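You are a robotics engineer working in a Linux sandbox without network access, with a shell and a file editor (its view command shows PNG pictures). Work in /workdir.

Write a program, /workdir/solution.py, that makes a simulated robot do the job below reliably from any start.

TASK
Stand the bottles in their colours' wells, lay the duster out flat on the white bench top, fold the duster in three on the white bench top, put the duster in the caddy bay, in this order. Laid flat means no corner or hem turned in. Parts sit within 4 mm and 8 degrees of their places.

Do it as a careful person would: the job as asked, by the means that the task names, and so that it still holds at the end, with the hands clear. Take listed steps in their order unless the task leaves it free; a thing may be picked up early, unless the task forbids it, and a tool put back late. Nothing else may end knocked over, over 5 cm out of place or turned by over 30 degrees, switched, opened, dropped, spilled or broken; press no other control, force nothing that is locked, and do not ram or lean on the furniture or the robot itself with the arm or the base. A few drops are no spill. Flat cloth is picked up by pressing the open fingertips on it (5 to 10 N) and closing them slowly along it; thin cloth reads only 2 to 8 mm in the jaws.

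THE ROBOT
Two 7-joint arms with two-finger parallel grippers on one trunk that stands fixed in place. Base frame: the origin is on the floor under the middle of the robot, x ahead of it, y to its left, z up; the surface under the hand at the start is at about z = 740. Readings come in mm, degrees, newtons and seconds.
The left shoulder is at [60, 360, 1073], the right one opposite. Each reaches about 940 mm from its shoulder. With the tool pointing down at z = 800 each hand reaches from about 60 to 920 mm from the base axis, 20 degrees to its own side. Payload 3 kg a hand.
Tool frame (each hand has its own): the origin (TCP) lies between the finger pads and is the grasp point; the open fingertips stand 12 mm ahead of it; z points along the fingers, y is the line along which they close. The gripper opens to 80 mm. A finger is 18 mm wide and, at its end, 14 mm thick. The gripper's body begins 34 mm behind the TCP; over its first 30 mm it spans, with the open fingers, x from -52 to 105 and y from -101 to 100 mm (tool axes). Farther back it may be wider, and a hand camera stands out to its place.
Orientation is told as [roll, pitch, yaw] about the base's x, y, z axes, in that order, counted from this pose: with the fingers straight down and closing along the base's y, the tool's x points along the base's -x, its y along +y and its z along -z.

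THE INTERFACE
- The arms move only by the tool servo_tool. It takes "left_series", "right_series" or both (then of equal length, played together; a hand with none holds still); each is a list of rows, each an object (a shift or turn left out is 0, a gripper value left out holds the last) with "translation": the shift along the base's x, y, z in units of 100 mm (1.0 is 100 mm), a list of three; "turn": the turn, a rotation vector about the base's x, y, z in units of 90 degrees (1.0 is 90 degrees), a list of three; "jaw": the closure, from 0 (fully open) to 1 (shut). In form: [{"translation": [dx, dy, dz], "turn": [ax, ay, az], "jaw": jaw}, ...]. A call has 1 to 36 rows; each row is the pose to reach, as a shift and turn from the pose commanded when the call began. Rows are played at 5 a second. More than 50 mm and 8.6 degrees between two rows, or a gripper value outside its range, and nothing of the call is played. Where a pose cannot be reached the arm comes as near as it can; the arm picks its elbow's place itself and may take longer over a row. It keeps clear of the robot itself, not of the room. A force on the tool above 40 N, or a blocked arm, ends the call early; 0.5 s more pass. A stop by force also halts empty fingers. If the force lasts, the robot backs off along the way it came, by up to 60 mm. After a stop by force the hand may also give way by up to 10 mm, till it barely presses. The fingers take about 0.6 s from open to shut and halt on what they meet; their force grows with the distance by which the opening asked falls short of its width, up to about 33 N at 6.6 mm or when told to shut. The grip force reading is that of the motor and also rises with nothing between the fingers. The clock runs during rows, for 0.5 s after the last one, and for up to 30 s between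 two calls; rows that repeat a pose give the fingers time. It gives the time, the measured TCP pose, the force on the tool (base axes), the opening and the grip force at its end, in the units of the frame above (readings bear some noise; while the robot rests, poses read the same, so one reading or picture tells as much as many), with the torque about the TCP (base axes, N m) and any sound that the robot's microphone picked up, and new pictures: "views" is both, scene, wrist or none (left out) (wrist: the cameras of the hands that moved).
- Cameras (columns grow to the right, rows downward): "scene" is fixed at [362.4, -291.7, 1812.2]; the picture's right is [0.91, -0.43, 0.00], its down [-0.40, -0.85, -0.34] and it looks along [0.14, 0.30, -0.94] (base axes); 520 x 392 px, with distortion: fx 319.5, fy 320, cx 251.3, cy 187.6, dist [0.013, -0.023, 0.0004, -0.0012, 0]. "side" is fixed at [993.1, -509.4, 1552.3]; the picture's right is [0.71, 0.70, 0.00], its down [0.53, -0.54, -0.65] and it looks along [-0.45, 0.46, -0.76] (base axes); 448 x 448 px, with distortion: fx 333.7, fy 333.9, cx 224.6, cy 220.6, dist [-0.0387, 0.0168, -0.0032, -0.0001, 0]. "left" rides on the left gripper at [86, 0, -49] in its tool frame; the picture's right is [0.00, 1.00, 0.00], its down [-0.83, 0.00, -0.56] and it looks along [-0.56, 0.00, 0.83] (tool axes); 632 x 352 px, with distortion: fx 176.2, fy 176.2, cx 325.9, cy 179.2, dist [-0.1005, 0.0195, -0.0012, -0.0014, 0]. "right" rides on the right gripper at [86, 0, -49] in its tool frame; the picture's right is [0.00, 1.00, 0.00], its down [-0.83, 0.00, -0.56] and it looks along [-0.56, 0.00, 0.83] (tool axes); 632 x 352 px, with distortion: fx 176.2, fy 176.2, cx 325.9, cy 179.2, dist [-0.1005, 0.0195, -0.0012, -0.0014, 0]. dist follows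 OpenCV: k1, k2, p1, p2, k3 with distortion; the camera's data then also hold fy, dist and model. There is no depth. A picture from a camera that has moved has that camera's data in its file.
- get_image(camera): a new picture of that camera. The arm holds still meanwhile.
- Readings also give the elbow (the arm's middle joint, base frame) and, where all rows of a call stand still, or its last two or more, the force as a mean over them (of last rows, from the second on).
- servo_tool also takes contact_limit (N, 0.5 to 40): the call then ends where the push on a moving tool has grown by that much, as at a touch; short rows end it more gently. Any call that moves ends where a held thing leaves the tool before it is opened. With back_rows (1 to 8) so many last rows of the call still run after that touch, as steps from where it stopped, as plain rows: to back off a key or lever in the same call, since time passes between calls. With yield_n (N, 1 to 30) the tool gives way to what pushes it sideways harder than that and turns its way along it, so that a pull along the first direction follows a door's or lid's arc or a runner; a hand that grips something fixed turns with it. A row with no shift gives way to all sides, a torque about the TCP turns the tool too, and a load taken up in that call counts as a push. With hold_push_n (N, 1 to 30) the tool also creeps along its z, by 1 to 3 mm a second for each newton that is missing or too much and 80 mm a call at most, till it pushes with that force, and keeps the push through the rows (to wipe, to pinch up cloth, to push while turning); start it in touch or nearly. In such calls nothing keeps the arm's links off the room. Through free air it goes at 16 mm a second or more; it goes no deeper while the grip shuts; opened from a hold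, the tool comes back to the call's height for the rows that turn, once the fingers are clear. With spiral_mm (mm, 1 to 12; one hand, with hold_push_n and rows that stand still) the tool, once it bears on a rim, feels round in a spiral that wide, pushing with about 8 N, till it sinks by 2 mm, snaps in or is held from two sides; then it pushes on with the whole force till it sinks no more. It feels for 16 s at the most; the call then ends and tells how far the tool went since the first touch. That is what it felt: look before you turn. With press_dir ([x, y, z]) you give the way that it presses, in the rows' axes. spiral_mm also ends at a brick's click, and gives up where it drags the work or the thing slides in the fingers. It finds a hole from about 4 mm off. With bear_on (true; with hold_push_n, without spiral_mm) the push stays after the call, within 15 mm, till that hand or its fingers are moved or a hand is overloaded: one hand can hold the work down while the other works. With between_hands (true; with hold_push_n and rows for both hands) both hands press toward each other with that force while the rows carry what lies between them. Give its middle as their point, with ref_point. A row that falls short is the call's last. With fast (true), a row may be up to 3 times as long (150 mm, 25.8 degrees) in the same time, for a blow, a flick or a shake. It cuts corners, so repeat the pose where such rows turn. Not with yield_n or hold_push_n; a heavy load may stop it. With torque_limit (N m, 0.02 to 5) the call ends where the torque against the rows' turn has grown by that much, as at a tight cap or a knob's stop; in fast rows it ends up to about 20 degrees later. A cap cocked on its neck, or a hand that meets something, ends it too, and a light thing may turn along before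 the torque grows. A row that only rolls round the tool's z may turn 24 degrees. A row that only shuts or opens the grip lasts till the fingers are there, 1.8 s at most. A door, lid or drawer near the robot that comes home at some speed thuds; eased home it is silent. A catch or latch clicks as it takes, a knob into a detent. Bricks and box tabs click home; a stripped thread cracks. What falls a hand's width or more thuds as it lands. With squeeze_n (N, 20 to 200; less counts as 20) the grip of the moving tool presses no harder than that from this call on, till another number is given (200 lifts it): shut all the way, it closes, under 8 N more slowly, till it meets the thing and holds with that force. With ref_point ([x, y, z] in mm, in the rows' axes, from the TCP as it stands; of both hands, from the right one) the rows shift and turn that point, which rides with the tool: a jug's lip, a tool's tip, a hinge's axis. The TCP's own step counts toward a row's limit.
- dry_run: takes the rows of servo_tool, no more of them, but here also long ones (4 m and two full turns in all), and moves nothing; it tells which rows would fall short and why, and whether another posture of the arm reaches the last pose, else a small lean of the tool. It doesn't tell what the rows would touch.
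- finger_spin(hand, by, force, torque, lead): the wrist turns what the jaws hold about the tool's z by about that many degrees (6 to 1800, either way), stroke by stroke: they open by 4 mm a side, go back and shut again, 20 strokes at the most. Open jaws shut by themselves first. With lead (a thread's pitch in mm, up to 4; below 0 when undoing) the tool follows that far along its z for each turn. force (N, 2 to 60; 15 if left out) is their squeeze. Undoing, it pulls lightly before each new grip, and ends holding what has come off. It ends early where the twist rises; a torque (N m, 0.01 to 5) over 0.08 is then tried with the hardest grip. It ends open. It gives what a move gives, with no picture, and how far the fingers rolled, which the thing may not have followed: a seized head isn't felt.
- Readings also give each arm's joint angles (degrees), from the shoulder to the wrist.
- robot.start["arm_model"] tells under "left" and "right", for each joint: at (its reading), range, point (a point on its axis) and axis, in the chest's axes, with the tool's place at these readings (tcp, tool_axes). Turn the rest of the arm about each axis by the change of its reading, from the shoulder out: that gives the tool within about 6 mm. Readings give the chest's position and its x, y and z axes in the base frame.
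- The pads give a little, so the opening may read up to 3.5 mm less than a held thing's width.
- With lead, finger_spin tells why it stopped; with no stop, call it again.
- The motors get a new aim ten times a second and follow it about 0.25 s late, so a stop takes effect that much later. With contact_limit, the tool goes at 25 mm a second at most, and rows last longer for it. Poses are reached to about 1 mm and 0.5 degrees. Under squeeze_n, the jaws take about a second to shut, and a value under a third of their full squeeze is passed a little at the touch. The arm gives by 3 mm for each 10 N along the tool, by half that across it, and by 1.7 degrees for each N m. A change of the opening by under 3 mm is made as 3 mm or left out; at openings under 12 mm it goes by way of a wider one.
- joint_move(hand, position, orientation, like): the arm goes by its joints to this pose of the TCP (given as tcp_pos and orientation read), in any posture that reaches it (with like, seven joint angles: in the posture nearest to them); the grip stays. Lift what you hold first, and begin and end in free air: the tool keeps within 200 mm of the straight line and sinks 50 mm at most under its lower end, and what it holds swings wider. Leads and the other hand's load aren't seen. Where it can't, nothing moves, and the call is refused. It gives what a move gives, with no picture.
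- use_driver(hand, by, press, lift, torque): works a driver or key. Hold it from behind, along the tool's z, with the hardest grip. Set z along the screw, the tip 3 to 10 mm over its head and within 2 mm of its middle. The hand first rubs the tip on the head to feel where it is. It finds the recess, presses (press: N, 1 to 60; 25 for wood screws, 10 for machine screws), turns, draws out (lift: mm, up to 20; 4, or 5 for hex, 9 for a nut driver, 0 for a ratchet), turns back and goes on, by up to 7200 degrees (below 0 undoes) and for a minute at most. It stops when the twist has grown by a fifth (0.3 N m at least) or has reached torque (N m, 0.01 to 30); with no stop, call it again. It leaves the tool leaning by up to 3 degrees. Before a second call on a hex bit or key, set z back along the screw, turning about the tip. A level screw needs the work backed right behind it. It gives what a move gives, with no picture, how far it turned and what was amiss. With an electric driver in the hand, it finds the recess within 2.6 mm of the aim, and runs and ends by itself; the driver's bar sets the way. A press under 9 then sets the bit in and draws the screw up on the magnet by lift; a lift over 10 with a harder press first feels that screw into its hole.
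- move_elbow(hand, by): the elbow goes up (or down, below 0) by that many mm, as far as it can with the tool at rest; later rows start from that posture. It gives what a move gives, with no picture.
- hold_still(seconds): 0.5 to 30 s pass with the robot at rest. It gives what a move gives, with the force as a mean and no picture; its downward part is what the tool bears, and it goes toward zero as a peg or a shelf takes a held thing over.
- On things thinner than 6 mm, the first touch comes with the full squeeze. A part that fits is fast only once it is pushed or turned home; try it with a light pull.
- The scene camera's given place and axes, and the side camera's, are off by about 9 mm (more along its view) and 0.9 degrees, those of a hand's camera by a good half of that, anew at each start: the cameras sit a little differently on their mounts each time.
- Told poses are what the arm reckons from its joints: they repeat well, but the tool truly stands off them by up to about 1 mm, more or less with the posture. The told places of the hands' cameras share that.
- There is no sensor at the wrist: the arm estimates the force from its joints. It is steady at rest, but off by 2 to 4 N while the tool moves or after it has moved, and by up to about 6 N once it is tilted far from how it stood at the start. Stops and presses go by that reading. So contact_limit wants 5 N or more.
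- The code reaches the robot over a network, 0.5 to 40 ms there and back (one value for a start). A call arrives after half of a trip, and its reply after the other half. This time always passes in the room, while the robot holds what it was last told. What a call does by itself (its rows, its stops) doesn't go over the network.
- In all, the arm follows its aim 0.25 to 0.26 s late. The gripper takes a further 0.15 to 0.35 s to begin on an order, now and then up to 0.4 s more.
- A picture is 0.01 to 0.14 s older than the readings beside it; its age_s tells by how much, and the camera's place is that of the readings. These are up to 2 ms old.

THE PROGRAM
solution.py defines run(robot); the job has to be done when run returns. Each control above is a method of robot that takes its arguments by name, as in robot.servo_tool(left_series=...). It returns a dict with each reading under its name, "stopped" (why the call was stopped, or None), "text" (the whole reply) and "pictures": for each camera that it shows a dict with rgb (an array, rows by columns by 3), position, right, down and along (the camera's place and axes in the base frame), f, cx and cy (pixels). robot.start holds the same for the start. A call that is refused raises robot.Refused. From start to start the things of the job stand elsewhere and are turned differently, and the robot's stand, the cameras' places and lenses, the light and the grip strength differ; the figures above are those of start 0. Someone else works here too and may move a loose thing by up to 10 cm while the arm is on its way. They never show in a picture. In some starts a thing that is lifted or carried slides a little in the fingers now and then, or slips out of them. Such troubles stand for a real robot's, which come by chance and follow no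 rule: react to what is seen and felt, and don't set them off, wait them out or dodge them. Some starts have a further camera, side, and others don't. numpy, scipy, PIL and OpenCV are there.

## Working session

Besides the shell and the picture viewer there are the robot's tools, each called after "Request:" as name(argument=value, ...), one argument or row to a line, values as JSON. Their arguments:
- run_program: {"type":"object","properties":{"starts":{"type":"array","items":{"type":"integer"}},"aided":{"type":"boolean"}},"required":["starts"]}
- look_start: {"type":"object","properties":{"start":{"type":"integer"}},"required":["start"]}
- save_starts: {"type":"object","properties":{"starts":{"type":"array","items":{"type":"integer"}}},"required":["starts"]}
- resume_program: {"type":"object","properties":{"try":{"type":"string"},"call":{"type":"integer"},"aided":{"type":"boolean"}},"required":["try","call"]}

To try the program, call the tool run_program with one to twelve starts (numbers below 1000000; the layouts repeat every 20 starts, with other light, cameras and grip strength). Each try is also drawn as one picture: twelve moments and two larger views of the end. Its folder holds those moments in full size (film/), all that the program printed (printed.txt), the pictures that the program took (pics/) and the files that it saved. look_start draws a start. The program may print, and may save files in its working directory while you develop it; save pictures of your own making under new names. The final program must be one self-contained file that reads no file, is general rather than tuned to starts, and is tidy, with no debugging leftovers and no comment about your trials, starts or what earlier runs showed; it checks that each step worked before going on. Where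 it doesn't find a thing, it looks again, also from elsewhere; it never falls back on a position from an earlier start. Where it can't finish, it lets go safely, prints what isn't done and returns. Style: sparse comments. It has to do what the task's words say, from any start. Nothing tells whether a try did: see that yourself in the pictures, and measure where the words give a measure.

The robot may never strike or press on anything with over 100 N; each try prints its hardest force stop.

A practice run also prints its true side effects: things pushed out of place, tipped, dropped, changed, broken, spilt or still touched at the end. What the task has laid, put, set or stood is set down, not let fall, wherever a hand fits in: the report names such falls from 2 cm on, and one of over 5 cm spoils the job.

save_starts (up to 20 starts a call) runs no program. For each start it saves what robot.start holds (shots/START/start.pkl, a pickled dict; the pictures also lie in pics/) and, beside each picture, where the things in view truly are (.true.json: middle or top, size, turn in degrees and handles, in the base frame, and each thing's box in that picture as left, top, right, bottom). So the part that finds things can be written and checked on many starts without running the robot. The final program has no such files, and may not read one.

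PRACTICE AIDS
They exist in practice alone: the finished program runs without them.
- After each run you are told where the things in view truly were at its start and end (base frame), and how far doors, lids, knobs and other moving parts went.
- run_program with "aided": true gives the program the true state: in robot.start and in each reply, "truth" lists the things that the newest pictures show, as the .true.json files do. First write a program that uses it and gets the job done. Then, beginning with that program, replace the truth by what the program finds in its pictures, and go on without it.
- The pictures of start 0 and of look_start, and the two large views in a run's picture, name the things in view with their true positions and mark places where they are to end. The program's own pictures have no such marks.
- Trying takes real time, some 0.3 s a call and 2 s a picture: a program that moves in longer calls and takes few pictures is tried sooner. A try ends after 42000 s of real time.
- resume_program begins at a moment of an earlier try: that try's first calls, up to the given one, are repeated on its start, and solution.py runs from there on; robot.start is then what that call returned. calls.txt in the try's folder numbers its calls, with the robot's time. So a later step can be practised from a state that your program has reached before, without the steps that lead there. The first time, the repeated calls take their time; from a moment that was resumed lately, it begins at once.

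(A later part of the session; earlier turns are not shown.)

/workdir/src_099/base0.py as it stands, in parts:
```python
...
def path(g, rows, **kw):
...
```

View /tmp/o3.png

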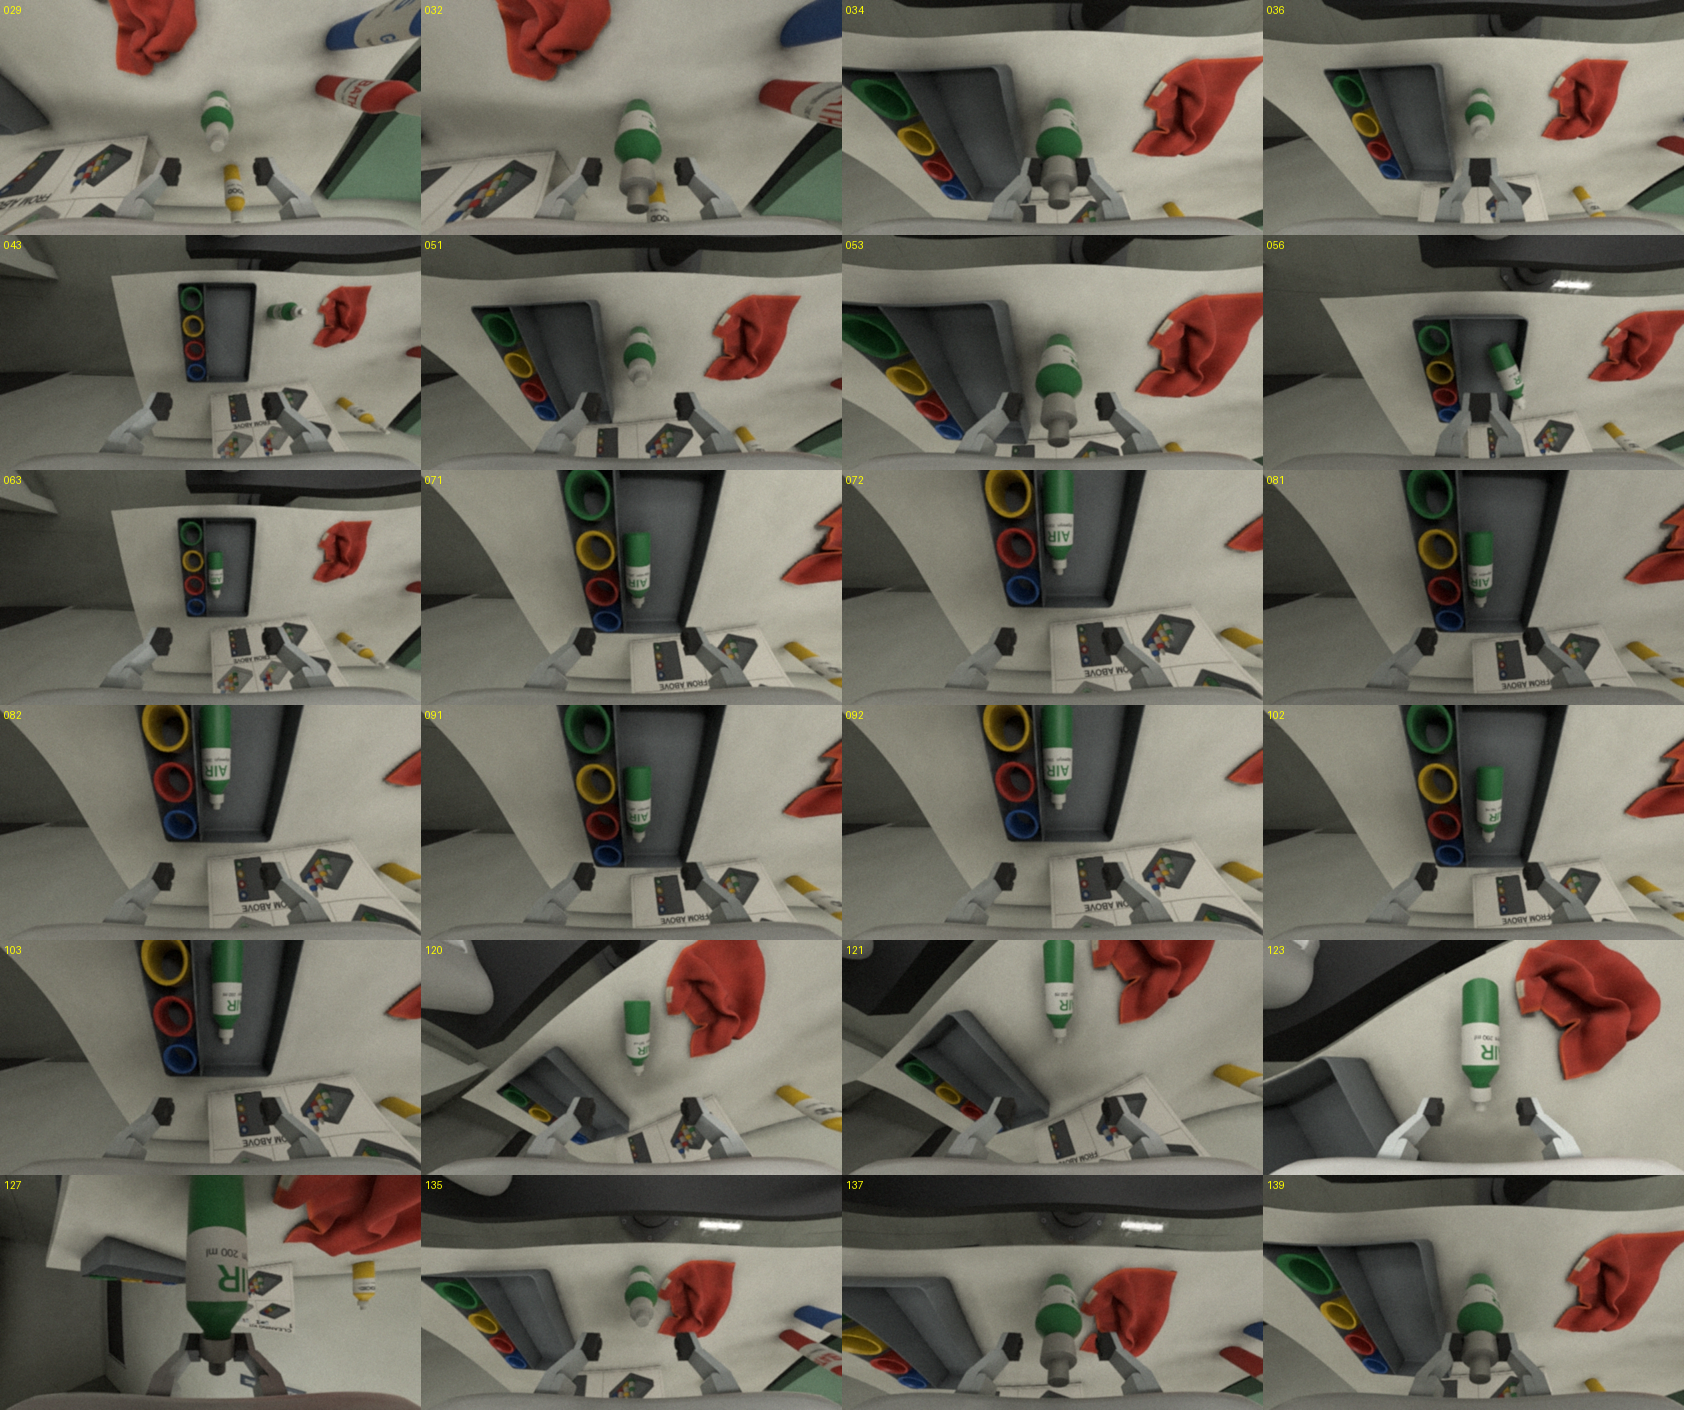

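```bash
cd /workdir && python - <<'E'
import glob,os,re
from PIL import Image, ImageDraw
rows=[]
for d in sorted(glob.glob('runs/099_start*')+glob.glob('runs/101_start*')):
    fs=sorted(os.path.basename(f) for f in glob.glob(d+'/pics/*.png'))
    L={int(f[:3]) for f in fs if 'left' in f}; R={int(f[:3]) for f in fs if 'right' in f}
    both=sorted(L&R-{0})
    # surveys: >=3 two-camera pictures within 5 numbers
    sv=[]
    for n in both:
        if sum(1 for m in both if n<=m<=n+4)>=3 and (not sv or n-sv[-1]>5): sv.append(n)
    print(d,sv)
    for n in sv[1:]:
        rows.append((d,n))
W,H=316,176
C=6
im=Image.new('RGB',(W*C,H*((len(rows)+C-1)//C)))
for i,(d,n) in enumerate(rows):
    a=Image.open(f'{d}/pics/{n:03d}_right.png').resize((W,H))
    ImageDraw.Draw(a).text((4,4),f'{d[-3:]} {n}',fill=(255,255,0))
    im.paste(a,((i%C)*W,(i//C)*H))
im.save('/tmp/o3.png'); print(im.size)
E
```

```text
runs/099_start320 [2, 28, 124, 160]
runs/099_start321 [2, 121]
runs/099_start322 [2, 109]
runs/099_start323 [2, 124]
runs/099_start324 [2, 135]
runs/099_start325 [2, 28, 151, 173]
runs/099_start326 [2, 106]
runs/099_start327 [2, 134, 267]
runs/099_start328 [2, 61, 157]
runs/099_start329 [2, 91]
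runs/099_start330 [2, 106]
runs/099_start331 [2, 134]
runs/101_start332 [2, 92]
runs/101_start333 [2, 43, 63, 238, 257]
runs/101_start334 [2, 42, 135, 171]
runs/101_start335 [2, 28, 126, 168, 249]
runs/101_start336 [2, 29, 51, 164]
runs/101_start337 [2, 135]
runs/101_start338 [2, 88, 172]
runs/101_start339 [2, 93]
runs/101_start340 [2, 122]
runs/101_start341 [2, 59, 149]
runs/101_start342 [2, 90, 112]
runs/101_start343 [2, 122]
(1896, 1408)
```

View /tmp/o3.png

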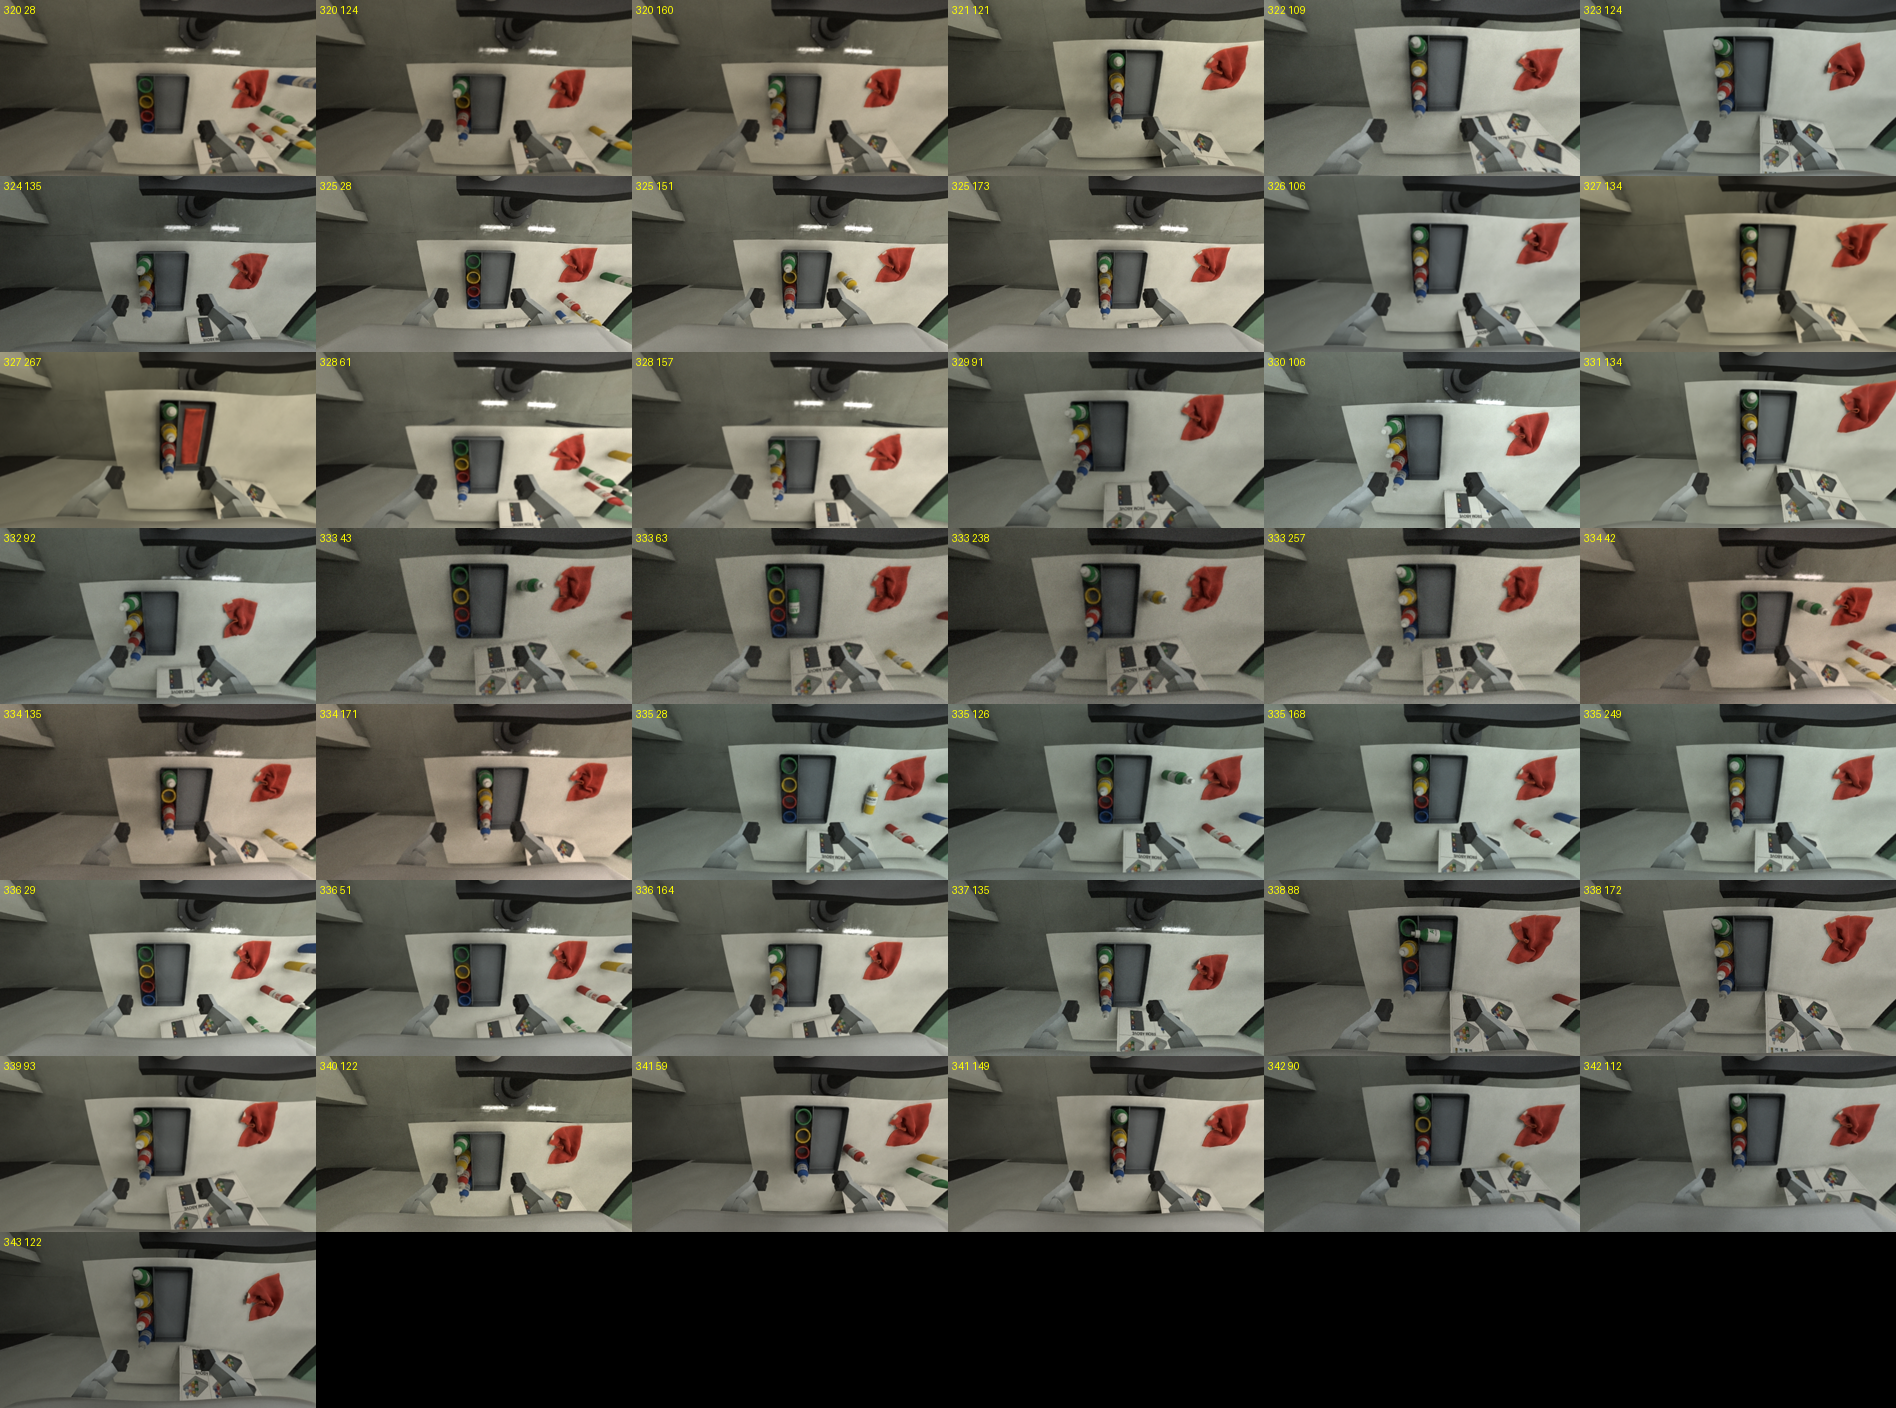

